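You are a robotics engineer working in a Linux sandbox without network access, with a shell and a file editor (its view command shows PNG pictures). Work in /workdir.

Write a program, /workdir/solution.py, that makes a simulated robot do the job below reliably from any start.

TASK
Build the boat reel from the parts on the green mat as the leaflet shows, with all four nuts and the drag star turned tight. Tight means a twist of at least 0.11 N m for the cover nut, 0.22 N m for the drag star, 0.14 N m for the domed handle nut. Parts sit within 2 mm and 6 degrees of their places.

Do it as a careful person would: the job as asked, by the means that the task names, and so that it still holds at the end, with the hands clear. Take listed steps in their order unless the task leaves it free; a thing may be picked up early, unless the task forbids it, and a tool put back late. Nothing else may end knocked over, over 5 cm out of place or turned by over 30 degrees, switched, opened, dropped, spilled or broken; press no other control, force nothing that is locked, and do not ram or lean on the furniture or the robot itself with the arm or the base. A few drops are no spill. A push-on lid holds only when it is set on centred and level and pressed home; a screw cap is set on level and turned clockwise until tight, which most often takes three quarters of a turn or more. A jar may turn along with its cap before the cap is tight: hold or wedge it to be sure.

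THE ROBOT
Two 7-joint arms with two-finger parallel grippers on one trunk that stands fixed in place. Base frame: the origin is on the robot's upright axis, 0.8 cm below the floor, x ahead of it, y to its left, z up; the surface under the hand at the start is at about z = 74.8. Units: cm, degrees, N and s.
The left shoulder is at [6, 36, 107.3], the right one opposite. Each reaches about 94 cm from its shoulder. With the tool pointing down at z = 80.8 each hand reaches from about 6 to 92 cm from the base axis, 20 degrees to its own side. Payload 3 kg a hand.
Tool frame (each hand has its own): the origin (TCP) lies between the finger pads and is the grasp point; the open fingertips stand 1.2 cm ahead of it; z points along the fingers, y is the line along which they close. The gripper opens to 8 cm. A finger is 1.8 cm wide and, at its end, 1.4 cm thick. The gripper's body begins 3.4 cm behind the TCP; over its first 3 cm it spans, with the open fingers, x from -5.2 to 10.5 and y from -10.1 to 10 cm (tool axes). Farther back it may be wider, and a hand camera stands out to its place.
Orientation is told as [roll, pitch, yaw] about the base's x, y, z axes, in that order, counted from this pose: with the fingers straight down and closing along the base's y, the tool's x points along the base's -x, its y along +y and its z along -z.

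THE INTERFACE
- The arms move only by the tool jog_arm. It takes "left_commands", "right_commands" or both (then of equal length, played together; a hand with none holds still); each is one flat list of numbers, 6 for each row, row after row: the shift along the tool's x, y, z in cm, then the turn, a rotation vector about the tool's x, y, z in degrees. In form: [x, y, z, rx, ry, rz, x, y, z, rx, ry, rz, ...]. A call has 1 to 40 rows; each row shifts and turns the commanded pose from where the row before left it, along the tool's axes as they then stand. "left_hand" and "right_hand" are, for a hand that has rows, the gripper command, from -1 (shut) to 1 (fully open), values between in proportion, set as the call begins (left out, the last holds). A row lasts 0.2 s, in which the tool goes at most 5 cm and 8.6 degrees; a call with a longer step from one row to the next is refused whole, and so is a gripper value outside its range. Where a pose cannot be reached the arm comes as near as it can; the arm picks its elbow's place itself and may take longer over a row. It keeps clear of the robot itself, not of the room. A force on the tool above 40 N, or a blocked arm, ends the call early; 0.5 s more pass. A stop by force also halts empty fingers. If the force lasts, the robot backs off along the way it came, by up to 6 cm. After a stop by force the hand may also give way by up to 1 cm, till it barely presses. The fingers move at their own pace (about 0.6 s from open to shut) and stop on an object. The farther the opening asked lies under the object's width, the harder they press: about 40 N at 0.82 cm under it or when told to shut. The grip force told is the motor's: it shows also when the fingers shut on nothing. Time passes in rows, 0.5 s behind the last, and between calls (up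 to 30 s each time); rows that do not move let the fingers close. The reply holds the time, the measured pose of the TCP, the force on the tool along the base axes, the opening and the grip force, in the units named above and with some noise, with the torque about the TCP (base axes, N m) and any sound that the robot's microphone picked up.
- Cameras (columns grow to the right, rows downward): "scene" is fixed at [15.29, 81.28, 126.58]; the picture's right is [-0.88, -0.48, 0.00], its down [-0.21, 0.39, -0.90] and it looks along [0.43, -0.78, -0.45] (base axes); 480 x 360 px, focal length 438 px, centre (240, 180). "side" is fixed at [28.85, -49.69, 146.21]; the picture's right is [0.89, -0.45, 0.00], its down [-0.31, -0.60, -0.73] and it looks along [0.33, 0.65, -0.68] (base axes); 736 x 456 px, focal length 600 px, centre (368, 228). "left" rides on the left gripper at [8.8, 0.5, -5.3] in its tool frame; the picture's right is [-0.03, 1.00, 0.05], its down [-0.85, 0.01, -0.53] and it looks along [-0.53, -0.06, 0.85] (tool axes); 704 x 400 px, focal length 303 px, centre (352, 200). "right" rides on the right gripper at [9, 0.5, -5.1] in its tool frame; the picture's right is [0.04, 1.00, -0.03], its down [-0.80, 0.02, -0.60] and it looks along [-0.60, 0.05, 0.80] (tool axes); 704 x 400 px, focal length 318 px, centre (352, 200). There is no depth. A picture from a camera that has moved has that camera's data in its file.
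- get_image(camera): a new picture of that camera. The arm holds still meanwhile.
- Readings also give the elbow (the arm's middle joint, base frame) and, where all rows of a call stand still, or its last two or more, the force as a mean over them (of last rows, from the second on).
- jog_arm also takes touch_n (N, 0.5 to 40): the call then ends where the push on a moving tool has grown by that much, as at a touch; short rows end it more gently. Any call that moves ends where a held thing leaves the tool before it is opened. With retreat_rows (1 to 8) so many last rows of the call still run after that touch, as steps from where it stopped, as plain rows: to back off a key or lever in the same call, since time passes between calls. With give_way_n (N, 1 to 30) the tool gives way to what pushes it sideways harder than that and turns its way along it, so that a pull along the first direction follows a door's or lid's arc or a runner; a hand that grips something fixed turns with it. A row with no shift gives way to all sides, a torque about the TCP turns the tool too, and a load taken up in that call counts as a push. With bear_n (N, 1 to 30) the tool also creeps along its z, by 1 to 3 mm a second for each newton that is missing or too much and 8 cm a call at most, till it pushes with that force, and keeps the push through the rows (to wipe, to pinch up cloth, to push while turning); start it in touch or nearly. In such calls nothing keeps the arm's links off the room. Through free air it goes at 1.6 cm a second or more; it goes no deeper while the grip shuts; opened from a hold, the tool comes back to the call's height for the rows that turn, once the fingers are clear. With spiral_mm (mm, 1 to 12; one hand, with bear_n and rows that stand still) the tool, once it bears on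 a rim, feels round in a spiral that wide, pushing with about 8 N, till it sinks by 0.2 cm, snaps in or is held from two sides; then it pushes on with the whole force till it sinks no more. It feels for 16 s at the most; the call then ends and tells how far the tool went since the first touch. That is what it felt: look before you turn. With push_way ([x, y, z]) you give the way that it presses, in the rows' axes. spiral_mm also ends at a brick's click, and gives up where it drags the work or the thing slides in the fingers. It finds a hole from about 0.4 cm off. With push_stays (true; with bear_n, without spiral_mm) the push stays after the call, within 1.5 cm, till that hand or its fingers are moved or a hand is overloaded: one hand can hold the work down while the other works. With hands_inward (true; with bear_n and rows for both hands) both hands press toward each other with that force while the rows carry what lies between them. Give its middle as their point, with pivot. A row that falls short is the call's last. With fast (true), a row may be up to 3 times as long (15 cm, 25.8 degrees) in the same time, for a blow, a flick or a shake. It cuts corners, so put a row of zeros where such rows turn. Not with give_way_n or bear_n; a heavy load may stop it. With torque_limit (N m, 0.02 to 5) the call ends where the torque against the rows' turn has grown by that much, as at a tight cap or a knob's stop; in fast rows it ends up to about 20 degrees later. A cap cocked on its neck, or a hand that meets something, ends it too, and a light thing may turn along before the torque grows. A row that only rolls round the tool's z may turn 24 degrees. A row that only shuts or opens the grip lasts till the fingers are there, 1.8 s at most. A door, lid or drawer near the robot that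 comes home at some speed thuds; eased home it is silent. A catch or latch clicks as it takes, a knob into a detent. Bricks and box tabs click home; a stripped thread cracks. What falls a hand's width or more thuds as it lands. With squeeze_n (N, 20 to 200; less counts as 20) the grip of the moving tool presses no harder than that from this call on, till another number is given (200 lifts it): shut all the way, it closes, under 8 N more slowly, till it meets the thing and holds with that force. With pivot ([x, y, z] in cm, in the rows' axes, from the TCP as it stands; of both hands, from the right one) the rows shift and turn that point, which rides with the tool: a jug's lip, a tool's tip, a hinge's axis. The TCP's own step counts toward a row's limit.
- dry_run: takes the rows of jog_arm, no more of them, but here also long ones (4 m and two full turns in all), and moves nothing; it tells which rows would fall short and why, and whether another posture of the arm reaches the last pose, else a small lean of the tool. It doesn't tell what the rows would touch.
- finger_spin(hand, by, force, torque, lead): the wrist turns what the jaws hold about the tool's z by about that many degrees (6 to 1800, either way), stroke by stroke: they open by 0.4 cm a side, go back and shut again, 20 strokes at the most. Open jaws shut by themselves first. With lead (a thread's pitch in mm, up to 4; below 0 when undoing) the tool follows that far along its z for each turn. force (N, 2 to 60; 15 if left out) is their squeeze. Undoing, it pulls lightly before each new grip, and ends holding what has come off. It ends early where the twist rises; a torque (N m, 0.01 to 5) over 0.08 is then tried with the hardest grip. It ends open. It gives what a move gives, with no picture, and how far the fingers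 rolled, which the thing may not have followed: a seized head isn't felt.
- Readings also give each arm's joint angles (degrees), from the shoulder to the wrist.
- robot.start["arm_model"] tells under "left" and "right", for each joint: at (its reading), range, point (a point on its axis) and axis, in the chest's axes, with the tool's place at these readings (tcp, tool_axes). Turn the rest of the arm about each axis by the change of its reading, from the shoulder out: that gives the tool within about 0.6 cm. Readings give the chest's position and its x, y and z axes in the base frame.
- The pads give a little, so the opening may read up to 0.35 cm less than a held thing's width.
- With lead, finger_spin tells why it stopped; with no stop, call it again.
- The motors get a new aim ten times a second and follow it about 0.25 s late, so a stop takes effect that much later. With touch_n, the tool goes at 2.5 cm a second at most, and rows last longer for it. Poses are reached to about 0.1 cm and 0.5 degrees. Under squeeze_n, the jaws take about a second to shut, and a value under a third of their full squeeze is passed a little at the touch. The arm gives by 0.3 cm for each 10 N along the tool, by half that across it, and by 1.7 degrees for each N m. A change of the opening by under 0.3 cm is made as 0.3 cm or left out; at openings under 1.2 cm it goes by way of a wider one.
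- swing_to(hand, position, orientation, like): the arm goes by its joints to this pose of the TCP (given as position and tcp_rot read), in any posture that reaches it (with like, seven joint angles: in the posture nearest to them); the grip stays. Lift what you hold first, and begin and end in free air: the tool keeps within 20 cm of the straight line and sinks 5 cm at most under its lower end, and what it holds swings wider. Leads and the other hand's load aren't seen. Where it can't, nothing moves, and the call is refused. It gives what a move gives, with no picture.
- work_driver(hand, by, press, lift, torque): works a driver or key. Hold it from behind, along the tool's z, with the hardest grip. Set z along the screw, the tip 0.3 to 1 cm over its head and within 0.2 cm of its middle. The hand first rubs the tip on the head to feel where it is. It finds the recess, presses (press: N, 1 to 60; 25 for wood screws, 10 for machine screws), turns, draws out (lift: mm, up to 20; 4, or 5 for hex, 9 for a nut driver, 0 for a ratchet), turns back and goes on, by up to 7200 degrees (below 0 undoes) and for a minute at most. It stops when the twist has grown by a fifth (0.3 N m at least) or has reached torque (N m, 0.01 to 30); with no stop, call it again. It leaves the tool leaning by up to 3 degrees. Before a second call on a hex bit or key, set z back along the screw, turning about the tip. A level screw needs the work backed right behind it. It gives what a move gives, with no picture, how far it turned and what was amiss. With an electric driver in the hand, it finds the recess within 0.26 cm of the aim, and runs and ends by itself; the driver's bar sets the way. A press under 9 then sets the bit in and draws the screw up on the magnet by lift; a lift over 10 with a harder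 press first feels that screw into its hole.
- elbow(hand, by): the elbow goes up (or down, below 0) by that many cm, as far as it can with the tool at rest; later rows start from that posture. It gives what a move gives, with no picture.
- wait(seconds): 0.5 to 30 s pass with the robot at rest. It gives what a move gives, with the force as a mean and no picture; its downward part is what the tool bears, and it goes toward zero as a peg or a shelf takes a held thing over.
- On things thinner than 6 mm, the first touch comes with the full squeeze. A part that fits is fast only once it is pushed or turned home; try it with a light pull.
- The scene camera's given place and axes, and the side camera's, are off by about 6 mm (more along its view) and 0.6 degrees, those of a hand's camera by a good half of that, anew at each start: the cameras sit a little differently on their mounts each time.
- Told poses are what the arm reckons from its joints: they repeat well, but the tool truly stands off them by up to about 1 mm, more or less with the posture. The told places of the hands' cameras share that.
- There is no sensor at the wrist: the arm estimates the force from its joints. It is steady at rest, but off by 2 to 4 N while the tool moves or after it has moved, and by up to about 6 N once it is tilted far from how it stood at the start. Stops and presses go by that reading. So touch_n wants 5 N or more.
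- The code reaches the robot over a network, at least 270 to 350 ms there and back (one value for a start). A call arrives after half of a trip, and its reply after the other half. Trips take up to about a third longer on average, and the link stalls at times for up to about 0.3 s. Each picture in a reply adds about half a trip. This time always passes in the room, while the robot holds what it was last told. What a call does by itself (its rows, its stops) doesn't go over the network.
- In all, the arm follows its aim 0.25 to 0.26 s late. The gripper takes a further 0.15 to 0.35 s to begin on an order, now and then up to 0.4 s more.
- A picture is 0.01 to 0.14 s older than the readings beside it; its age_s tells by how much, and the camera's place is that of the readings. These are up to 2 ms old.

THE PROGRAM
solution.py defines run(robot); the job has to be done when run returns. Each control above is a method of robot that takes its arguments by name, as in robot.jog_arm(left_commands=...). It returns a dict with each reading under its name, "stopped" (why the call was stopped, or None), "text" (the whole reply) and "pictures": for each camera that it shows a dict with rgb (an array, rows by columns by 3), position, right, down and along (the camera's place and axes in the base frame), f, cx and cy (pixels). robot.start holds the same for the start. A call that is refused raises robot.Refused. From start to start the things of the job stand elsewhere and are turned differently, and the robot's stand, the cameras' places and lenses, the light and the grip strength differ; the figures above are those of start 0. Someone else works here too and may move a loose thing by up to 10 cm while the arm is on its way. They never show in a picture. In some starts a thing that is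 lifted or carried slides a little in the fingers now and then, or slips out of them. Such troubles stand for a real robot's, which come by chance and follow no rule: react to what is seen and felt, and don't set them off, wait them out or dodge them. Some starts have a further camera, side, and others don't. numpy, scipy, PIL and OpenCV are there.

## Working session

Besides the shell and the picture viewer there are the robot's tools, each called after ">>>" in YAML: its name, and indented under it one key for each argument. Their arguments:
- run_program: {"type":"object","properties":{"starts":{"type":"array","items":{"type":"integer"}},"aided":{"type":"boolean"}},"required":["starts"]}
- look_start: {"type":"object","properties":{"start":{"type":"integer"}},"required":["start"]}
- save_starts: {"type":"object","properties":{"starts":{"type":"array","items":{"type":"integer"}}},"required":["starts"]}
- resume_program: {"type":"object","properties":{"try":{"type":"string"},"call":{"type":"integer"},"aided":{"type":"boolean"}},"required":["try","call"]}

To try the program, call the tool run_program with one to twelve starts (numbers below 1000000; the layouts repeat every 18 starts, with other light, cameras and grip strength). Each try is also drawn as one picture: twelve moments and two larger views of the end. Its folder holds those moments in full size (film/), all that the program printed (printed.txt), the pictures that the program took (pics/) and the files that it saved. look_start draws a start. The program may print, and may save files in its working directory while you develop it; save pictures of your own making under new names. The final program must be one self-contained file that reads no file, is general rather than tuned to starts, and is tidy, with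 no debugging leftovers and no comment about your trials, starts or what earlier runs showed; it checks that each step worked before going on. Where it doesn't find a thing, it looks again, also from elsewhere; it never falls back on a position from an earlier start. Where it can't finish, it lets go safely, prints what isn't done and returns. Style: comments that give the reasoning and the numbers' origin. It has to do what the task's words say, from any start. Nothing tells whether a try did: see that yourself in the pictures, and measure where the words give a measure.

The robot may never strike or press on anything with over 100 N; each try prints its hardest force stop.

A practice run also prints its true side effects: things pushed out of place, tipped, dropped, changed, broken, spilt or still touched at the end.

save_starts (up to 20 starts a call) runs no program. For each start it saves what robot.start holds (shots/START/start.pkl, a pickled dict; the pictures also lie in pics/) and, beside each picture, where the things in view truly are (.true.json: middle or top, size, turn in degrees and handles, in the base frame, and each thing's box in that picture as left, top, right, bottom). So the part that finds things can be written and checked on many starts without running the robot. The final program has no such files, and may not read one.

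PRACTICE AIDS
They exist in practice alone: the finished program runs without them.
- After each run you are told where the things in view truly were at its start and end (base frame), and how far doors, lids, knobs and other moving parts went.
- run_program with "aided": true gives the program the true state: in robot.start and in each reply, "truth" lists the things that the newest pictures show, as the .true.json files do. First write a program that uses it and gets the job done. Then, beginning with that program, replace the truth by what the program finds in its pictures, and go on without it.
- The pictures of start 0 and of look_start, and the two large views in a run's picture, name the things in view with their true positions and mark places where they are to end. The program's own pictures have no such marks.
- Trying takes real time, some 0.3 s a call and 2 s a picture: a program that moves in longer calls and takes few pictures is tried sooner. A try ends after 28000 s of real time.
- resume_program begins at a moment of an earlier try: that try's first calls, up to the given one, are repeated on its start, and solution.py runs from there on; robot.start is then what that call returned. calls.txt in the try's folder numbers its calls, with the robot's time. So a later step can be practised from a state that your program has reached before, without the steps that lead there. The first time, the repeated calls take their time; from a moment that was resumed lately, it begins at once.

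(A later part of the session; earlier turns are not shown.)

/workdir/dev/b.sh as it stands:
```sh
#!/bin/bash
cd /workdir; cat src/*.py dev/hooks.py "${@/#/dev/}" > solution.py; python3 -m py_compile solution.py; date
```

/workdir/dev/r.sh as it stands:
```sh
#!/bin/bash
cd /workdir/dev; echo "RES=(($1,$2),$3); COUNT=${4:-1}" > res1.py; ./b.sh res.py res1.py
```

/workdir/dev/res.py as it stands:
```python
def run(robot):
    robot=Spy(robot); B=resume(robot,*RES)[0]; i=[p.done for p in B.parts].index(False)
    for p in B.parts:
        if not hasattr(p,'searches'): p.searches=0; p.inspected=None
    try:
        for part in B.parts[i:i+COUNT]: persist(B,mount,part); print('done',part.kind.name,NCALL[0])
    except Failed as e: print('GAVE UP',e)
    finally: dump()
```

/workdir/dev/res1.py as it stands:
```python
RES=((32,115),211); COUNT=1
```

```bash
cd /workdir; cat dev/c.sh dev/d.sh; dev/r.sh 32 117 138; cat src/70_plan.py src/80_skills.py src/85_screwing.py
```

```text
#!/bin/bash
# c.sh run start from to [width]: compact story
./d.sh "$1" "$2" "$3" "$4" 400 | grep -E "^(MOVE|FAILED|DROPPED| found| lies| SLID|CHECK)|thud" | sed 's/^ \[\([0-9]*\)\].*thud.*/ [\1] thud/;s/\(CHECKPOINT [0-9]* [0-9]*\).*/\1/;s/ rake 0.0//;s/ stroke 0//;s/CHECKPOINT/CK/' | cut -c1-${5:-150}
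#!/bin/bash
# d.sh run start from to [width]
sed -n "/$3/,/$4/{p;/$4/q}" /workdir/runs/$(printf %03d $1)_start$2/dbg.txt | sed 's/  */ /g;s/stopped in row/row/;s/(\(right\|left\) hand)//;s/T \[[^]]*\]//;s/; the commanded pose is now the measured one//;s/, /,/g' | cut -c1-${5:-170}
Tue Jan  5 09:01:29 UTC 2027
# ---------------------------------------------------------------- choosing the grip

ENTER, LEAVE = 1.3, 0.8  # how much wider than the part the fingers are as they come and as they go
ANY_YAW = np.arange(2.5, 360, 5)


class Grip:
    """A hold at a yaw and a tilt of the hand. With `rake` the wide open hand comes down that far
    off along its closing line, so that one finger draws the part in, with the front of its pad."""

    def __init__(self, hold, scale, yaw, tilt, rake=0.0):
        self.hold, self.tilt, self.rake = hold, tilt, rake
        self.width = hold.width * scale
        self.opening = self.width + ENTER + 2 * abs(rake)
        self.under = TIP * math.cos(math.radians(tilt)) + 0.9 * abs(math.sin(math.radians(tilt)))  # fingertips' lowest edge
        short = TIP * math.sin(math.radians(tilt)) * heading(yaw) * bool(rake)
        self.pose = Pose(np.array([*hold.at, hold.tips]) * scale + self.under * UP + short, tool_axes(yaw, tilt))
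        self.rest = Pose()  # how the part stands over the mat when it is let go there

    def tool_at(self, body, level):
        """Where the open hand stands to take the body."""
        tool = body.pose * self.pose * Pose((0, self.rake, 0))
        return tool.moved(max(0, level + self.under - tool.p[2]) * UP)

    def closed_on(self, opening):
        """Whether fingers that stop at this opening have closed on the part."""
        return abs(opening - self.width + 0.05) < 0.35

    def overturned(self, height):
        """Makes this the grip for the same part lying on its head."""
        self.rest = Pose(height * UP, turn([180, 0, 0]))
        self.pose = self.rest * self.pose
        return self


class RightingGrip(Grip):
    """A grip at a point of a part that has fallen over. On its way the hand makes the turn `by`: far enough for
    the part to settle on its foot, or from its head onto its side."""

    def __init__(self, body, width, point, floor, yaw, tilt, by):
        super().__init__(Hold(width, 0), body.scale, 0, tilt)
        self.pose = body.pose.inverse() * Pose([*point[:2], max(point[2] + 0.4, floor + 0.1 + self.under)], tool_axes(yaw, tilt))
        rest = Pose(R=by @ body.pose.R)
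        tool = rest * self.pose
        points = np.vstack([body.at(rest).skin, tool(finger_points(self.width)), tool(HOUSING) - 0.7 * UP])
        self.rest = rest.moved(-points[:, 2].min() * UP)

    def closed_on(self, opening):
        return 0.6 < opening < self.width + 0.5  # the pads may turn it to where it is narrower


class Move:
    """How a part is carried: by which arm, from which of its like poses, in which grip, and at which
    yaw against the frame it is set down, on its seat or on a spot of the mat. stroke: how far the hand can
    turn clockwise from there."""

    def __init__(self, part, arm, body, grip, yaw=0, spot=None, stroke=0, cost=0):
        self.part, self.arm, self.body, self.grip = part, arm, body, grip
        self.yaw, self.spot, self.stroke, self.cost = yaw, spot, stroke, cost
        self.gripped = False

    def tool_for(self, frame, z):
        """Where the hand has to stand for the held part's foot to be at that height over its place."""
        return self.part.pose_on(frame, self.yaw, z) * self.arm.load.pose.inverse()

    def height(self, frame):
        """The height of the held part's foot, in the frame's axes."""
        return frame.local((self.arm.pose * self.arm.load.pose).p)[2]


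def way_up(tool):
    """The direction nearest to straight up in which the pads slide along a part, not into it."""
    return unit(UP - tool.R[:, 1] * tool.R[2, 1])


def pose_costs(bench, tool, openings, but):
    """For each arm, how unwelcome this pose of the hand is; infinite if it won't do."""
    strain = np.array([max(arm.strain(tool), arm.strain(tool.moved(8 * UP))) for arm in bench.arms])
    housing, fingers = tool(HOUSING), tool(np.vstack([finger_points(opening) for opening in spaced(*openings, 2.5)]))
    gap = min(bench.gap(np.vstack([housing, fingers]), but), housing[:, 2].min() - bench.level - 0.5)
    if gap < 0.12 or fingers[:, 2].min() < bench.level - 0.25:
        return strain + np.inf
    for i in np.flatnonzero((strain < np.inf) & (tool.tilt < 175 or tool.p[2] < bench.level + 7)):
        room = bench.wrist_gap(bench.arms[i], tool)
        strain[i] += 2 * max(0, FAR - room) ** 2 if room > 0.6 else np.inf
    # What is not bare mat may be a board or a neighbour's thing: better not to come down on it.
    low, tips = housing[housing[:, 2] < bench.level + 12], fingers[fingers[:, 2] < bench.level + 1.5]
    overhang = max(0, bench.ground.beyond(low).max() - 1) if len(low) else 0
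    covered = (bench.ground.free(tips) < 0.3).mean() if len(tips) else 0
    hidden = max(0, 0.8 - bench.gap(tool(SIGHT), but))
    return strain + 2 * max(0, 1.5 - gap) ** 3 + 0.3 * overhang + 4 * math.sqrt(covered) + 6 * hidden


def stroke_options(bench, part, grip):
    """For each arm the (cost, yaw, stroke) of the longest free clockwise turn of a screwed part."""
    tools = [[part.pose_on(bench.frame, yaw, z) * grip.pose for z in (part.seat[2], part.thread.start)] for yaw in ANY_YAW]
    costs = np.array([np.max([pose_costs(bench, tool, (grip.width, grip.width + LEAVE), [part]) for tool in pair], axis=0)
                      for pair in tools])
    options = []
    for arm, own in zip(bench.arms, costs.T):
        clockwise = sorted(range(len(tools)), key=lambda i: -arm.side * arm.posture(tools[i][0])[2])
        runs = [list(run) for free, run in itertools.groupby(clockwise, lambda i: own[i] < np.inf) if free]
        run = max(runs, key=len, default=[0])
        run = run[max(0, len(run) - 53) // 2:][:53]  # 260 degrees are enough
        stroke = 5 * (len(run) - 1)
        cost = 600 / stroke + abs(grip.tilt) / 3 if stroke >= 40 + (part.kind.period or 0) else np.inf
        options.append((cost, ANY_YAW[run[0]], stroke))
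    return options


def endings(bench, part, grip, spot):
    """For each arm the best (cost, yaw, stroke) for setting the part down in this grip."""
    if spot is None and part.thread:
        return stroke_options(bench, part, grip)
    if spot is None:
        yaws = SEAT_YAWS.get(part.kind, ANY_YAW)
        poses = [part.pose_on(bench.frame, yaw, part.release(grip.hold.tips)) for yaw in yaws]
    else:  # the handle is laid pointing at the reel, so that the hand can later stand across it
        pointing = part.kind is HANDLE and not isinstance(grip, RightingGrip)
        yaws = azimuth(bench.frame.local(spot)) + (np.array([0, 180]) if pointing else ANY_YAW[::4])
        poses = [Pose(spot, bench.frame.pose.R @ about_z(yaw)) * grip.rest for yaw in yaws]
    costs = np.array([pose_costs(bench, pose * grip.pose, (grip.width, grip.width + LEAVE), [part]) for pose in poses])
    return [(own.min(), yaws[own.argmin()], 0) for own in costs.T]


def righting_grips(bench, part):
    """(cost, grip) for the ways to raise a part that has fallen over, or else to move it to where that can be done."""
    kind, body, hold, found = part.kind, part.body, part.kind.holds[-1], []
    axis, lean, foot = body.pose.R[:, 2], body.pose.tilt, body.skin[:, 2].min()
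    way, on_head = azimuth(axis), lean > (105 if kind is SPOOL else 120)
    floor = bench.level if foot < bench.level + 0.35 else foot + 0.2

    def offer(cost, width, point, yaw, tilt, by=np.eye(3)):
        for out in (0, 0.3, 0.6, 0.9) if kind is SPOOL else [0]:  # along its shaft, till the fingers clear its flange
            grip = RightingGrip(body, width, point + axis * (-out if on_head else out), floor, yaw, tilt, by)
            if body.gap((body.pose * grip.pose)(finger_points(grip.width + 0.5))) > 0.1:
                found.append((cost + 3 * out, grip))
                break

    ways = range(0, 360, 20) if lean > 170 else [way, way + 180] if kind.falls == [90] else [way]
    height = 0.3 if kind is SPOOL and on_head else (hold.tips + kind.height) / 2 - 0.1  # then only its shaft's short end is free
    # Held 1.1 cm or more above its foot, a raised part meets the mat before the fingertips do; from a drop it would topple.
    point = body.point([*hold.at, height if on_head else max(height, 1.1)])
    for tilt, end in itertools.permutations((-23, -14, -4, 8, 20, 30, 39, 47), 2):  # at the ends, the hand is about to meet the table
        short = abs(lean - 90 * on_head - abs(end - tilt))
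        if short < (22 if on_head else 32):  # a part that leans by less than 40 degrees falls back on its foot
            for yaw in np.add(ways, 180 * (end > tilt)):
                offer(short / 2 - 8, hold.width, point, yaw, tilt, tool_axes(yaw, end) @ tool_axes(yaw, tilt).T)
    tilts = (0, 12, -12, 24, 38, 46)
    if kind is HANDLE and on_head:  # taken by its hub and let go leaning, it falls on its side
        found.clear()
        for tilt, end, side in itertools.product(tilts, (-1, 1), (150, 210)):
            offer(abs(tilt) / 12, 1.6, body.point(0.3 * UP), azimuth(end * body.pose.R[:, 0]), tilt, turn([side, 0, 0]) @ body.pose.R.T)
        return sorted(found, key=lambda f: f[0])
    point = body.middle if kind.small else body.point([*hold.at, height])
    for askew, tilt, off in itertools.product(range(0, 360, 15), tilts, (0, 0.45, -0.45)):
        width = np.ptp(body.skin @ heading(way + askew + 90)) / body.scale if kind.small else hold.width
        cost = 18 + abs(tilt) / 12 + 4 * abs(off) + 5 * abs(math.sin(math.radians(2 * askew))) * (lean < 170)
        offer(cost, width, point + off * heading(way + askew), way + askew, tilt)
    return sorted(found, key=lambda f: f[0])


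def grips(bench, part, aside):
    """(cost, grip, yaws of the part's like poses) for the ways to take it, the plainest first."""
    kind, scale, fallen, found = part.kind, part.body.scale, part.body.shape is part.kind.fallen, []
    if fallen and not kind.flat:
        return [(cost, grip, [0]) for cost, grip in righting_grips(bench, part)]
    for hold in kind.holds[-1:] if fallen else kind.holds if aside else kind.holds[:1]:
        if hold.closing or kind.period in (180, 360):
            likes, closing = range(0, 360, kind.period), hold.closing or range(0, 360, 10)
        else:  # a round part has a like pose for each way that the hand may come
            likes, closing = range(0, 360, kind.period or 10), [0]
        rake = (7.9 - ENTER - hold.width * scale) / 2
        rakes = (0, rake, -rake) if aside and kind.radius < 2 and not hold.sink else [0]
        for tilt, yaw, rake in itertools.product((0, 6, -6, 12, -12, 18, -18, 24, 30, 38, 46), closing, rakes):
            # A tilt leaves less of the pads on the part; one below 0 also lowers the camera toward its level.
            cost = max(tilt / 12, -tilt / 6) ** 1.5 + 5 * bool(rake) + 2 * (hold is not kind.holds[0])
            grip = Grip(hold, scale, yaw, tilt, rake)
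            if aside or tilt == 0 or kind is not BEARING:  # the bearing needs a straight push
                found.append((cost, grip.overturned(kind.height * scale) if fallen else grip, likes))
    return sorted(found, key=lambda f: f[0])


def plan(bench, part, spot=None):
    """The best Move that takes the part to its seat, or to a spot on the mat; None if there is none."""
    best, move = np.inf, None
    for grip_cost, grip, likes in grips(bench, part, spot is not None):
        ends = None
        for like in likes if grip_cost < best else ():
            body = part.body.at(part.body.pose * Pose(R=about_z(like)))
            tool = grip.tool_at(body, bench.level)
            costs = grip_cost + pose_costs(bench, tool, (grip.width, grip.opening), [part])
            costs += 3 * sum(abs(tool.R[:, 1] @ old.R[:, 1]) ** 4 + max(0, tool.R[:, 0] @ old.R[:, 0]) for old in part.blocked)
            if costs.min() >= best or body.gap(tool(HOUSING)) < 0.3 or bench.gap(tool(HOUSING) + 2.5 * way_up(tool)) < 0.12:
                continue
            ends = ends or endings(bench, part, grip, spot)
            for arm, cost, (end_cost, end_yaw, stroke) in zip(bench.arms, costs, ends):
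                cost += end_cost + 0.5 * (arm is not bench.active)
                if cost < best:
                    best, move = cost, Move(part, arm, body, grip, end_yaw, spot, stroke, cost)
    return move


def cost_ahead(bench, part, body):
    """What it will cost to fit the part from that pose, once the parts before it are on the reel."""
    future, index = copy.copy(bench), bench.parts.index(part)
    future.parts = [copy.copy(each) for each in bench.parts]
    for earlier in future.parts[:index]:
        earlier.body = earlier.seated(bench.frame, SEAT_YAWS.get(earlier.kind, ANY_YAW)[0])
    future.parts[index].body = body
    move = plan(future, future.parts[index])
    return move.cost if move else np.inf


def free_spots(bench, part):
    """Places on the bare mat with room for the part and the fingers, which both hands reach; the best first."""
    spots = []
    for spot in bench.ground.points[::8, ::8].reshape(-1, 3)[bench.ground.room[::8, ::8].ravel() > part.kind.radius + 1]:
        room = min(bench.ground.free(spot), *(norm((body.skin - spot)[:, :2]).min() for body in bench.bodies([part])))
        reach = max(norm((spot - arm.shoulder)[:2]) for arm in bench.arms)
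        if room > part.kind.radius + 1:
            near_frame = max(0, 15 - norm(spot - bench.frame.pose.p))
            spots.append((0.3 * max(0, reach - 72) + 0.3 * near_frame - min(room - part.kind.radius, 5), len(spots), spot))
    best = []
    for *_, spot in sorted(spots):
        if len(best) < 4 and all(norm(spot - other) > 3.5 for other in best):
            best.append(spot)
    return best


def in_the_way(bench, part):
    """A loose part that lies on this one or leans over it."""
    lifted = np.vstack([part.body.skin + rise * UP for rise in (0.5, 0.7, 0.9, 1.1, 1.5, 2.0)])
    return next((other for other in bench.parts if other is not part and other.body and not other.done
                 and other.body.gap(lifted) < -0.06 and other.body.middle[2] > part.body.middle[2] + 0.3), None)


# ---------------------------------------------------------------- taking and placing

TOUCH = 6  # N; the force reading is off by up to 4 N while the arm moves
# Where to try a part that does not go in at once: so far along the tool's x, which is the camera's
# line of sight and least well known. The bores have 0.03 cm of play. None stands for a spiral.
< truncated lines 250-293 >
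...iews, others)
    arm.grip(0)
    move.gripped = True
    if not grip.closed_on(arm.opening):
        raise Lost('the fingers did not close on it')
    # The pads have centred the part between them and set it square to them.
    view = arm.look()
    in_hand, middle = view.tool.inverse() * body.pose, grip.pose.p - 0.5 * away @ body.pose.R
    axis = in_hand.R[:, 2]
    square = swing(axis, unit(axis * ((0, 1, 0) if abs(axis[1]) > 0.7 else (1, 0, 1)))) @ in_hand.R
    body = body.at(view.tool * Pose(in_hand(middle) * (1, 0, 1) - square @ middle, square))
    body = scan([body], [view], np.outer(np.arange(-0.5, 0.51, 0.05), unit(view.tool.R[:, 0] * (1, 1, 0))), others)[1]
    body = refine(body, [view], others, spin=kind.spin)
    arm.load, part.body = body.at(view.tool.inverse() * body.pose), None
    debug('gripped', kind, arm, view, body, grip)  #DBG
    arm.shift(2.5 * away, 0.7)
    arm.check_load()


def look_at_load(bench, move):
    """Takes a picture, and corrects the held part's pose if it has slid in the pads. One picture
    tells little about depth, so the slide is taken to be vertical."""
    arm, kind, others = move.arm, move.part.kind, bench.bodies()
    arm.check_load()
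    view = arm.look()
    held = arm.load.at(view.tool * arm.load.pose)
    first = held  #DBG
    # Toothed parts may also turn: the star about the finger that lies between two of its arms.
    pivot = (-1.85 * held.scale * (kind is STAR), 0, 0)
    spun = [arm.load.pose * about(pivot, [0, 0, angle]) for angle in (range(-10, 11) if kind in (STAR, RATCHET) else [0])]
    slid = scan([held.at(view.tool * pose) for pose in spun], [view], np.outer(np.arange(-0.8, 0.5, 0.02), UP), others)[1]
    if match(slid, [view], others) > max(0.3, match(held, [view], others) + 0.13):
        held = slid
    debug('held', kind, arm, view, first, held, others)  #DBG
    arm.load = held.at(view.tool.inverse() * held.pose)
    return view


def let_go(move):
    move.arm.grip(move.grip.width + LEAVE)
    move.arm.load = None
    move.arm.shift(2.5 * UP, 0.7, rest=1)


def put_down(bench, move):
    """Sets the held part down on a free place of the mat."""
    part, arm, options = move.part, move.arm, []
    for spot in free_spots(bench, part) + [move.spot] * (move.spot is not None):
        cost, yaw, _ = endings(bench, part, move.grip, spot)[bench.arms.index(arm)]
        options.append((cost + 0.05 * norm(spot - arm.pose.p) + 20 * sum(norm(spot - old.p) < 4 for old in part.blocked), yaw, spot))
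    cost, yaw, spot = min(options, key=lambda option: option[0], default=(np.inf, 0, None))
    if cost == np.inf:
        raise Failed('there is no free place for it')
    pose = Pose(spot, bench.frame.pose.R @ about_z(yaw)) * move.grip.rest
    bench.travel(arm, (pose * move.grip.pose).moved(6 * UP))
    look_at_load(bench, move)
    fallen = arm.load.shape is part.kind.fallen
    goal = pose * (move.grip.pose if fallen else arm.load.pose.inverse())
    for height, step in ((1.0, 1.0), (-0.3, 0.15)):
        arm.steer(goal.moved(height * UP), step, touch_n=TOUCH)
        if arm.pose.p[2] > goal.p[2] + 1.5:
            arm.shift(4 * UP, 1.0)
            part.blocked.append(goal)
            raise Failed('the hand met something on the way down to the mat')
    arm.check_load()
    if fallen:  # give it room to settle, and look for it afterwards
        arm.grip(move.grip.opening + 1)
        arm.load, part.last_seen = None, spot
        bench.fallen.add(part.kind)
        arm.shift(4 * UP, 0.7)
    else:
        part.body, part.blocked = arm.load.at(pose), []
        let_go(move)


def pass_over(bench, move):
    """Turns the held flat part over: the hands meet level in mid air, fingers crossed at right angles, and the
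    other one takes it from the far side. Returns that hand's Move."""
    part, giver, taker = move.part, move.arm, bench.other(move.arm)
    kind, scale, middle = part.kind, move.body.scale, np.array([50, 0, bench.level + 31])
    level = {arm: Pose(middle, tool_axes(90 * arm.side, 90) @ about_z(45)) for arm in bench.arms}
    ready = {arm: Pose(middle + (-4, 36 * arm.side, 2), tool_axes(0)) for arm in bench.arms}
    held, hold = level[giver] * giver.load.pose, kind.holds[0]
    choices = [(held * Pose(R=about_z(like)), Grip(hold, scale, yaw, 0))
               for like in range(0, 360, kind.period or 10) for yaw in hold.closing or [0]]
    held, grip = min(choices, key=lambda choice: norm(rotvec_of((choice[0] * choice[1].pose).R @ level[taker].R.T)))
    level[taker] = held * grip.pose * Pose((0, 0, hold.sink))
    for arm in (giver, taker):
        bench.travel(arm, ready[arm])
    taker.grip(grip.opening)
    try:
        met = all(arm.go(level[arm] * Pose((0, 0, -8)), rest=1) for arm in (giver, taker)) and giver.go(level[giver], 2.0, rest=1)
        giver.check_load()
        if not (met and any(taker.go(level[taker], 0.5, touch_n=10, rest=1) for _ in range(2))):
            raise Failed('the hands did not come together')
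        taker.grip(0)
        if abs(taker.opening - grip.width) > 0.45:
            taker.grip(grip.opening)
            raise Failed('the other hand did not close on it')
        giver.grip(move.grip.opening)
        giver.load, taker.load = None, Body(kind.shape, level[taker].inverse() * held, scale)
        bench.move = Move(part, taker, taker.load.at(held), grip)
        bench.move.gripped = True
    finally:
        for arm in (giver, taker):
            arm.shift(-8 * arm.pose.R[:, 2], 2.0)
            arm.go(ready[arm], rest=1)
        bench.park(bench.other(bench.move.arm))
        bench.use(bench.move.arm)
    return bench.move


def line_up(bench, move):
    """Brings the held part over its place. Returns the frame as measured from there, in the same
    pictures as the part, so that the errors of the arm and the camera cancel."""
    part, arm = move.part, move.arm
    bench.travel(arm, move.tool_for(bench.frame, max(part.entry + 5, 13.5)))
    views = [look_at_load(bench, move)]
    arm.steer(move.tool_for(bench.frame, part.entry + 1.3), 1.0, touch_n=8, rest=2)
    views.append(look_at_load(bench, move))
    if move.height(bench.frame) > part.entry + 1.7:
        raise Failed('something is in the way above its place')
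    hiding = [arm.load.at(view.tool * arm.load.pose) for view in views]
    frame = refine(bench.frame, views, hiding, rise=0.1, spin=1, riders=[p.body for p in bench.parts if p.done])
    debug('frame', frame, bench.frame)  #DBG
    return frame


def feel_down(move, frame, offset, z):
    """Lowers the held part, that far off its measured place, to height z or till it touches."""
    arm = move.arm
    aside = offset * unit(arm.pose.R[:, 0] * (1, 1, 0))
    # The joints' friction holds the hand off its aim by the way it last went, so that way is down.
    above = min(move.height(frame) + 0.3, move.part.entry + 0.5)
    poses = [arm.corrected(move.tool_for(frame, above + rise).moved(aside)) for rise in (0.4, 0.2, 0)]
    arm.follow(arm.between(arm.aim, poses[0]) + poses, rest=1)
    arm.steer(move.tool_for(frame, z).moved(aside), 0.13, touch_n=TOUCH, rest=1)


def insert(bench, move):
    """Feels the held part down to where it is let go, or to where its thread starts. Returns the
    frame as measured from there."""
    part, arm = move.part, move.arm
    tight = part.kind is BEARING  # it has to be pushed into its cup, and cocks unless it is wiggled
    for _ in range(2):
        frame = line_up(bench, move)
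        goal = part.release((arm.load.pose.inverse().p[2] - move.grip.under) / frame.scale)
        in_the_air = not part.thread and goal > part.seat[2] + 0.1
        for offset in [0, None] if tight else TRIES:
            if offset is None:
                arm.spiral(*((20, 0.2) if tight else (10, 0.4)))
            else:
                feel_down(move, frame, offset, goal if in_the_air else goal - 0.45)
            arm.check_load()
            debug('felt', part, arm, frame, offset, goal)  #DBG
            # A thread starts so little below the screw's tip that, after a spiral, only a turn will tell.
            if move.height(frame) < goal + SEATED * (2 if part.thread and offset is None else 1) and (offset is None or not tight):
                return frame
    raise Failed('it does not go into its place')


def press_home(move):
    """Presses on the part with the shut fingertips, harder than a tight seat takes (25 N)."""
    arm, above = move.arm, move.arm.aim
    arm.grip(0)
    arm.shift(-1.5 * UP, 0.5, touch_n=8, rest=1)
    arm.shift(-2.2 * UP, 0.1, touch_n=28)
    debug('pressed', (arm.pose.p - above.p))  #DBG
    arm.go(above, 0.7)
    arm.grip(move.grip.width + LEAVE)


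def check_place(bench, move, frame):
    """Looks whether the part that was let go sits on its seat; in doubt, also from other sides."""
    part, arm = move.part, move.arm
    views = [arm.look()]
    arm.shift(7 * UP, rest=2)
    views.append(arm.look())
    score, rise, body = over_place(bench, part, frame, views)
    if part.kind is PINION:  # steel on steel hardly shows, but it was felt down to its seat
        return
    if score < 0.3 or rise > SEATED:
        score, rise, body = at_its_place(bench, part, round_the_reel(bench))
    if score < 0.25:
        raise Lost('it is not in its place')
    if rise > SEATED:
        part.body = body
        raise Failed('it stands above its seat')


def place(bench, move):
    """Sets the held part in its place."""
    frame = insert(bench, move)
    move.part.body = move.part.seated(bench.frame, move.yaw)
    let_go(move)
    if move.part.kind is BEARING:
        press_home(move)
    check_place(bench, move, frame)


# ---------------------------------------------------------------- screwing

class Screwing:
    """Turns a part down its thread in strokes of the wrist. Angles count clockwise from where a stroke begins."""

    def __init__(self, move, frame):
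        self.move, self.part, self.arm = move, move.part, move.arm
        self.grasp = self.arm.load.pose.inverse()
        # A millimetre below the touch, the arm bears on the thread's start with about 3 N.
        self.foot = Pose((self.arm.pose * self.arm.load.pose).p - 0.1 * UP, frame.pose.R @ about_z(move.yaw))
        self.length = (self.part.thread.start - self.part.seat[2]) / self.part.thread.pitch * 360
        self.angle = self.turned = 0.0

    def arc(self, end, lead=0.0, step=22):
        """Tool poses from the present angle to another, sinking by lead for each turn."""
        # A row may turn 24 degrees if it only rolls the tool, else 8.6.
        rolls = norm(self.grasp.p[:2]) + norm(self.grasp.R[:2, 2]) < 1e-6
        poses = [self.foot * Pose((self.angle - angle) / 360 * lead * UP, about_z(-angle)) * self.grasp
                 for angle in spaced(self.angle, end, step if rolls else min(step, 8))]
        return [self.arm.aim, *self.arm.between(self.arm.aim, poses[0]), *poses[1:]]  # the fingers move in the first row

    def stroke(self, end, step=22, **options):
        """Grips the part and turns it till the stroke ends or is stopped."""
        lead, before = self.part.thread.pitch * (self.turned < self.length), self.arm.pose.R
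        self.arm.follow(self.arc(end, lead, step), opening=0, **options)
        by = wrap(-azimuth((self.arm.pose.R @ before.T)[:, 0]) - 140) + 140
        self.angle, self.turned = self.angle + by, self.turned + by
        self.foot.p[2] -= lead * by / 360
        debug('  stroke', round(by), round(self.turned), options, 'w %.2f' % self.arm.opening)  #DBG

    def takes(self):
        """Turns the part one stroke and tries it with a light pull; if it comes away, turns back with it."""
        self.stroke(self.move.stroke)
        self.arm.check_load()
        low = self.arm.pose.p[2]
        if not self.arm.shift(0.6 * UP, 0.1, touch_n=TOUCH) and self.arm.pose.p[2] < low + 0.2:
            return True
        self.foot.p[2] += 0.6
        self.arm.follow(self.arc(0))
        return False

    def go_back(self):
        """Lets go and turns back as far as the part's shape allows."""
        grip, kind = self.move.grip, self.part.kind
        if self.arm.opening < 0.8:
            raise Lost('it is no longer between the fingers')
        # While it held the part, the hand was drawn onto the thread's axis along its closing line.
        across = self.arm.pose.R[:, 1]
        self.foot.p += 0.7 * across * (((self.arm.pose * self.grasp.inverse()).p - self.foot.p) @ across)
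        self.arm.load, self.grasp = None, grip.pose
        back = (self.angle + 5) % kind.period - 5 if kind.period else 0.0
        self.arm.follow(self.arc(back), opening=2 * (kind.radius + norm(grip.hold.at)) + 0.7)
        self.angle = back

    def stalls(self, twist):
        """Whether three slow tries to turn on are all stopped by that twist; a single stop may be noise."""
        if self.angle > self.move.stroke - 30:
            self.go_back()
        end = self.angle + 30
        for _ in range(3):
            self.stroke(end, 1.5, torque_limit=twist)
            if self.arm.opening < self.move.grip.width - 0.8:  # the star stood fast, and a pad went off its arm
                break
            if self.angle > end - 3:
                return False
        return True

    def tighten(self):
        """Runs the part down till it stalls. A stop by torque swings the wrist back, which loosens
        the part a little, so a plain turn comes last."""
        end, twist = self.move.stroke, self.part.thread.torque
        while self.turned < self.length + 2000:
            self.go_back()
            if self.part.kind is STAR:  # its twist grows by 0.02 N m a degree
                self.stroke(end, torque_limit=1.2 * twist)
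                if self.angle < end - 3 and self.stalls(1.1 * twist):
                    self.stroke(self.angle + (9 if self.arm.opening > self.move.grip.width - 0.8 else 2), 1.5)
                    return
            else:  # on a round nut the pads slip at 0.15 to 0.3 N m, by the grip's strength: tight, and harmless
                self.stroke(end)
                if self.turned > self.length + 360 and self.stalls(1.1 * twist):
                    self.go_back()
                    self.stroke(min(end, 110))
                    return
        raise Hopeless('it turns on without getting tight')


def screw_on(bench, move):
    """Starts the held part on its thread and turns it tight."""
    part = move.part
    for _ in range(4):
        frame = insert(bench, move)
        screwing = Screwing(move, frame)
        if screwing.takes():
            break
    else:
        raise Failed('its thread does not take')
    part.body = part.seated(bench.frame, move.yaw)
    screwing.tighten()
    part.body = part.seated(bench.frame, move.yaw - screwing.angle)
    let_go(move)
    try:
        check_place(bench, move, frame)
    except Failed as error:
        raise Hopeless('it is fast on its thread short of its seat') from error
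```

>>> resume_program:
  try: "032_start117"
  call: 138
  aided: true

```text
start 117: the program ran to its end; ended at 624 s after 88 calls; force stops 0; side effects: none; picture: runs/035_start117/film.png
truly, at the start (base frame, cm): red sealed bearing middle [53.7, -19.4, 73.6], turned -145.0 degrees; boat reel spool middle [67.7, -29.2, 76.7], turned -95.0 degrees; gear bridge middle [50.0, 17.7, 76.6], turned -178.0 degrees; pinion gear middle [50.7, -8.5, 73.8], turned -89.0 degrees; dark ratchet wheel middle [68.2, -37.8, 75.2], turned -109.0 degrees; brass drive gear middle [46.8, 8.7, 73.6], turned -12.0 degrees; carbon drag disc middle [60.9, -37.2, 75.1], turned 90.0 degrees; pressure plate middle [56.9, -6.7, 74.0], turned 153.0 degrees; gear cover middle [73.8, 5.5, 74.9], turned -104.0 degrees; white spacer sleeve middle [72.1, -11.6, 73.9], turned 173.0 degrees; twin grip handle middle [77.0, -15.2, 74.5], turned -75.0 degrees; cover nut middle [45.7, -23.9, 73.7], turned 177.0 degrees; cover nut middle [42.0, -10.2, 73.7], turned 112.0 degrees; cover nut middle [40.9, -13.3, 73.7], turned -52.0 degrees; drag star middle [47.8, -37.6, 73.6], turned 143.0 degrees; domed handle nut middle [45.8, -19.0, 73.8], turned 26.0 degrees
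truly, at the end (base frame, cm): red sealed bearing middle [62.1, -12.4, 75.8], turned -159.0 degrees; boat reel spool middle [62.2, -12.4, 78.9], turned -75.0 degrees; gear bridge middle [50.0, 17.7, 76.6], turned -178.0 degrees; pinion gear middle [50.7, -8.5, 73.8], turned -89.0 degrees; dark ratchet wheel middle [68.2, -37.9, 75.2], turned -109.0 degrees; brass drive gear middle [46.8, 8.7, 73.6], turned -12.0 degrees; carbon drag disc middle [60.9, -37.3, 75.1], turned 90.0 degrees; pressure plate middle [56.9, -6.7, 74.0], turned 153.0 degrees; gear cover middle [73.8, 5.5, 74.9], turned -104.0 degrees; white spacer sleeve middle [72.1, -11.6, 73.9], turned 173.0 degrees; twin grip handle middle [59.1, 4.5, 74.5], turned 100.0 degrees; cover nut middle [45.7, -23.9, 73.7], turned 177.0 degrees; cover nut middle [42.0, -10.2, 73.7], turned 112.0 degrees; cover nut middle [40.9, -13.3, 73.7], turned -52.0 degrees; drag star middle [47.8, -37.6, 73.6], turned 143.0 degrees; domed handle nut middle [45.8, -19.0, 73.8], turned 26.0 degrees
done spool 226
```

```bash
cd /workdir; dev/r.sh 32 116 221; sed -n 1,60p src/80_skills.py
```

```text
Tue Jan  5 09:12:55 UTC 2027
# ---------------------------------------------------------------- taking and placing

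TOUCH = 6  # N; the force reading is off by up to 4 N while the arm moves
# Where to try a part that does not go in at once: so far along the tool's x, which is the camera's
# line of sight and least well known. The bores have 0.03 cm of play. None stands for a spiral.
TRIES = [0, 0.06, -0.06, None, 0.15, -0.15, 0.25, -0.25, 0, None]


def sighted(kind, body, views, others):
    """The loose part, fitted to the pictures taken on the way down to it. It has to show in the latest."""
    if len(views) > 1 and len(body.edges(views[-1], others)) < 0.5 * len(body.edges(views[-1])):
        views.pop()  # something stands between it and the camera
        return body
    if len(views) == 1:
        shifts = grid(1.0, 0.07)
    else:  # the earlier pictures leave open mainly how far along their line of sight it is
        shifts = np.outer(np.arange(-1, 1.01, 0.05) / (len(views) - 1) ** 2, unit(body.middle - views[0].pose.p))
    spins = np.arange(-15, 15, 3) if kind.period and len(views) == 1 else [0]
    body = scan([body.at(body.pose * Pose(R=about_z(spin))) for spin in spins], views, shifts, others)[1]
    body = fitted(kind, body, views, others, rise=0.2 * (len(views) > 1), lean=5 * (1 < body.pose.tilt < 179))
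    score = likeness(kind, body, views[-1:], others)
    debug('sighted', kind, score, body)  #DBG
    if score < (0.35 if len(views) == 1 else 0.15):  # from close by, teeth and knurls blur a rim
        raise Lost('it is not where it was seen before')
    return body


def take(bench, move):
    """Comes down on the part in stages, looking before each, grips it and lifts it off."""
    part, arm, grip, body = move.part, move.arm, move.grip, move.body
    debug('move', part, move)  #DBG
    bench.use(arm)
    bench.move, part.last_seen = move, body.pose.p
    kind, others, views = part.kind, bench.bodies([part]), []
    away = way_up(body.pose * grip.pose)
    bench.travel(arm, grip.tool_at(body, bench.level).moved(2.5 * away + 6.5 * UP))
    arm.grip(grip.opening)
    for height, step in ((2.5, 1.0), (0, 0.3)):
        views.append(arm.look())
        body = sighted(kind, body, views, others)
        goal = grip.tool_at(body, bench.level).moved(height * away)
        arm.steer(goal, step, touch_n=TOUCH, rest=2)
        if norm(arm.pose.p - goal.p) > 0.35:
            part.blocked.append(goal)
            raise Failed('the hand met something on the way down to it')
    if grip.hold.sink and not arm.shift(-grip.hold.sink * away, 0.1, touch_n=TOUCH, rest=1):
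        arm.shift(-0.1 * away)  # the tips have to bear on what it lies on, or they pass over it
    views.append(arm.look())
    body = sighted(kind, body, views, others)
    arm.grip(0)
    move.gripped = True
    if not grip.closed_on(arm.opening):
        raise Lost('the fingers did not close on it')
    # The pads have centred the part between them and set it square to them.
    view = arm.look()
    in_hand, middle = view.tool.inverse() * body.pose, grip.pose.p - 0.5 * away @ body.pose.R
    axis = in_hand.R[:, 2]
    square = swing(axis, unit(axis * ((0, 1, 0) if abs(axis[1]) > 0.7 else (1, 0, 1)))) @ in_hand.R
    body = body.at(view.tool * Pose(in_hand(middle) * (1, 0, 1) - square @ middle, square))
    body = scan([body], [view], np.outer(np.arange(-0.5, 0.51, 0.05), unit(view.tool.R[:, 0] * (1, 1, 0))), others)[1]
```

>>> resume_program:
  try: "032_start116"
  call: 221
  aided: true

```text
start 116: the program ran to its end; ended at 778 s after 66 calls; force stops 0; side effects: none; picture: runs/036_start116/film.png
truly, at the start (base frame, cm): red sealed bearing middle [48.4, 3.9, 74.0], turned -7.0 degrees; boat reel spool middle [81.7, -11.6, 77.3], turned -76.0 degrees; gear bridge middle [55.3, 33.9, 77.1], turned -67.0 degrees; pinion gear middle [58.8, -16.2, 74.2], turned 133.0 degrees; dark ratchet wheel middle [85.1, -20.1, 75.7], turned 86.0 degrees; brass drive gear middle [51.9, -13.6, 74.0], turned -133.0 degrees; carbon drag disc middle [77.6, -22.0, 75.6], turned -86.0 degrees; pressure plate middle [50.8, 15.4, 74.0], turned 155.0 degrees; gear cover middle [73.0, 25.6, 75.4], turned -129.0 degrees; white spacer sleeve middle [63.6, -8.3, 74.3], turned -74.0 degrees; twin grip handle middle [54.2, -3.6, 75.0], turned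 -54.0 degrees; cover nut middle [85.5, 2.4, 74.1], turned 131.0 degrees; cover nut middle [59.5, -22.9, 74.1], turned -3.0 degrees; cover nut middle [50.8, 18.0, 74.1], turned 108.0 degrees; drag star middle [84.3, 9.6, 74.0], turned -74.0 degrees; domed handle nut middle [55.7, 3.0, 74.2], turned 93.0 degrees
truly, at the end (base frame, cm): red sealed bearing middle [70.7, 4.5, 76.3], turned -31.0 degrees; boat reel spool middle [70.7, 4.5, 79.6], turned -120.0 degrees; gear bridge middle [55.3, 33.9, 77.1], turned -67.0 degrees; pinion gear middle [58.8, -16.2, 74.2], turned 133.0 degrees; dark ratchet wheel middle [85.1, -20.1, 75.7], turned 86.0 degrees; brass drive gear middle [51.9, -13.6, 74.0], turned -133.0 degrees; carbon drag disc middle [77.6, -22.0, 75.6], turned -86.0 degrees; pressure plate middle [50.8, 15.4, 74.0], turned 155.0 degrees; gear cover middle [73.0, 25.6, 75.4], turned -129.0 degrees; white spacer sleeve middle [63.6, -8.3, 74.3], turned -74.0 degrees; twin grip handle middle [54.2, -3.6, 75.0], turned -54.0 degrees; cover nut middle [59.6, 15.4, 74.1], turned 24.0 degrees; cover nut middle [58.6, -23.6, 74.1], turned -9.0 degrees; cover nut middle [50.8, 18.0, 74.1], turned 108.0 degrees; drag star middle [55.3, 9.4, 74.0], turned -180.0 degrees; domed handle nut middle [55.7, 3.0, 74.2], turned 93.0 degrees
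done spool 287
```

```bash
cd /workdir; dev/r.sh 32 112 422
```

```text
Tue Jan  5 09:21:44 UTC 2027
```

>>> resume_program:
  try: "032_start112"
  call: 422
  aided: true

```text
start 112: the program ran to its end; ended at 1484 s after 123 calls; force stops 0; side effects: none; picture: runs/037_start112/film.png
truly, at the start (base frame, cm): red sealed bearing middle [75.6, 18.2, 73.6], turned -35.0 degrees; boat reel spool middle [74.3, 7.8, 76.8], turned -77.0 degrees; gear bridge middle [39.7, 40.1, 76.6], turned 67.0 degrees; pinion gear middle [53.2, 6.9, 73.9], turned -139.0 degrees; dark ratchet wheel middle [77.5, -0.4, 75.2], turned -79.0 degrees; brass drive gear middle [44.8, 25.2, 73.6], turned -78.0 degrees; carbon drag disc middle [70.3, -2.0, 75.1], turned 113.0 degrees; pressure plate middle [44.2, 17.1, 73.6], turned -40.0 degrees; gear cover middle [56.1, 40.5, 74.9], turned 93.0 degrees; white spacer sleeve middle [52.2, 24.9, 73.9], turned 104.0 degrees; twin grip handle middle [47.1, 3.4, 74.6], turned 2.0 degrees; cover nut middle [60.9, 7.4, 73.7], turned 147.0 degrees; cover nut middle [73.5, 24.9, 73.7], turned -91.0 degrees; cover nut middle [59.4, 29.0, 73.7], turned -78.0 degrees; drag star middle [52.2, 14.2, 73.6], turned -93.0 degrees; domed handle nut middle [55.5, -4.7, 73.8], turned 80.0 degrees
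truly, at the end (base frame, cm): red sealed bearing middle [61.4, 20.8, 75.9], turned -16.0 degrees; boat reel spool middle [61.4, 20.8, 79.0], turned 160.0 degrees; gear bridge middle [61.4, 20.8, 83.9], turned -78.0 degrees; pinion gear middle [61.4, 20.8, 81.6], turned -71.0 degrees; dark ratchet wheel middle [59.0, 20.4, 81.1], turned 93.0 degrees; brass drive gear middle [59.0, 20.4, 81.7], turned -86.0 degrees; carbon drag disc middle [59.0, 20.3, 82.3], turned 102.0 degrees; pressure plate middle [59.0, 20.3, 82.8], turned -41.0 degrees; gear cover middle [61.4, 20.9, 82.6], turned -79.0 degrees; white spacer sleeve middle [52.2, 24.9, 73.9], turned 104.0 degrees; twin grip handle middle [47.1, 3.4, 74.6], turned 2.0 degrees; cover nut middle [60.9, 7.4, 73.7], turned 147.0 degrees; cover nut middle [73.5, 24.9, 73.7], turned -91.0 degrees; cover nut middle [65.4, 21.6, 83.9], turned -96.0 degrees; drag star middle [52.2, 14.2, 73.6], turned -93.0 degrees; domed handle nut middle [55.5, -4.7, 73.8], turned 80.0 degrees
done cover nut 545
```

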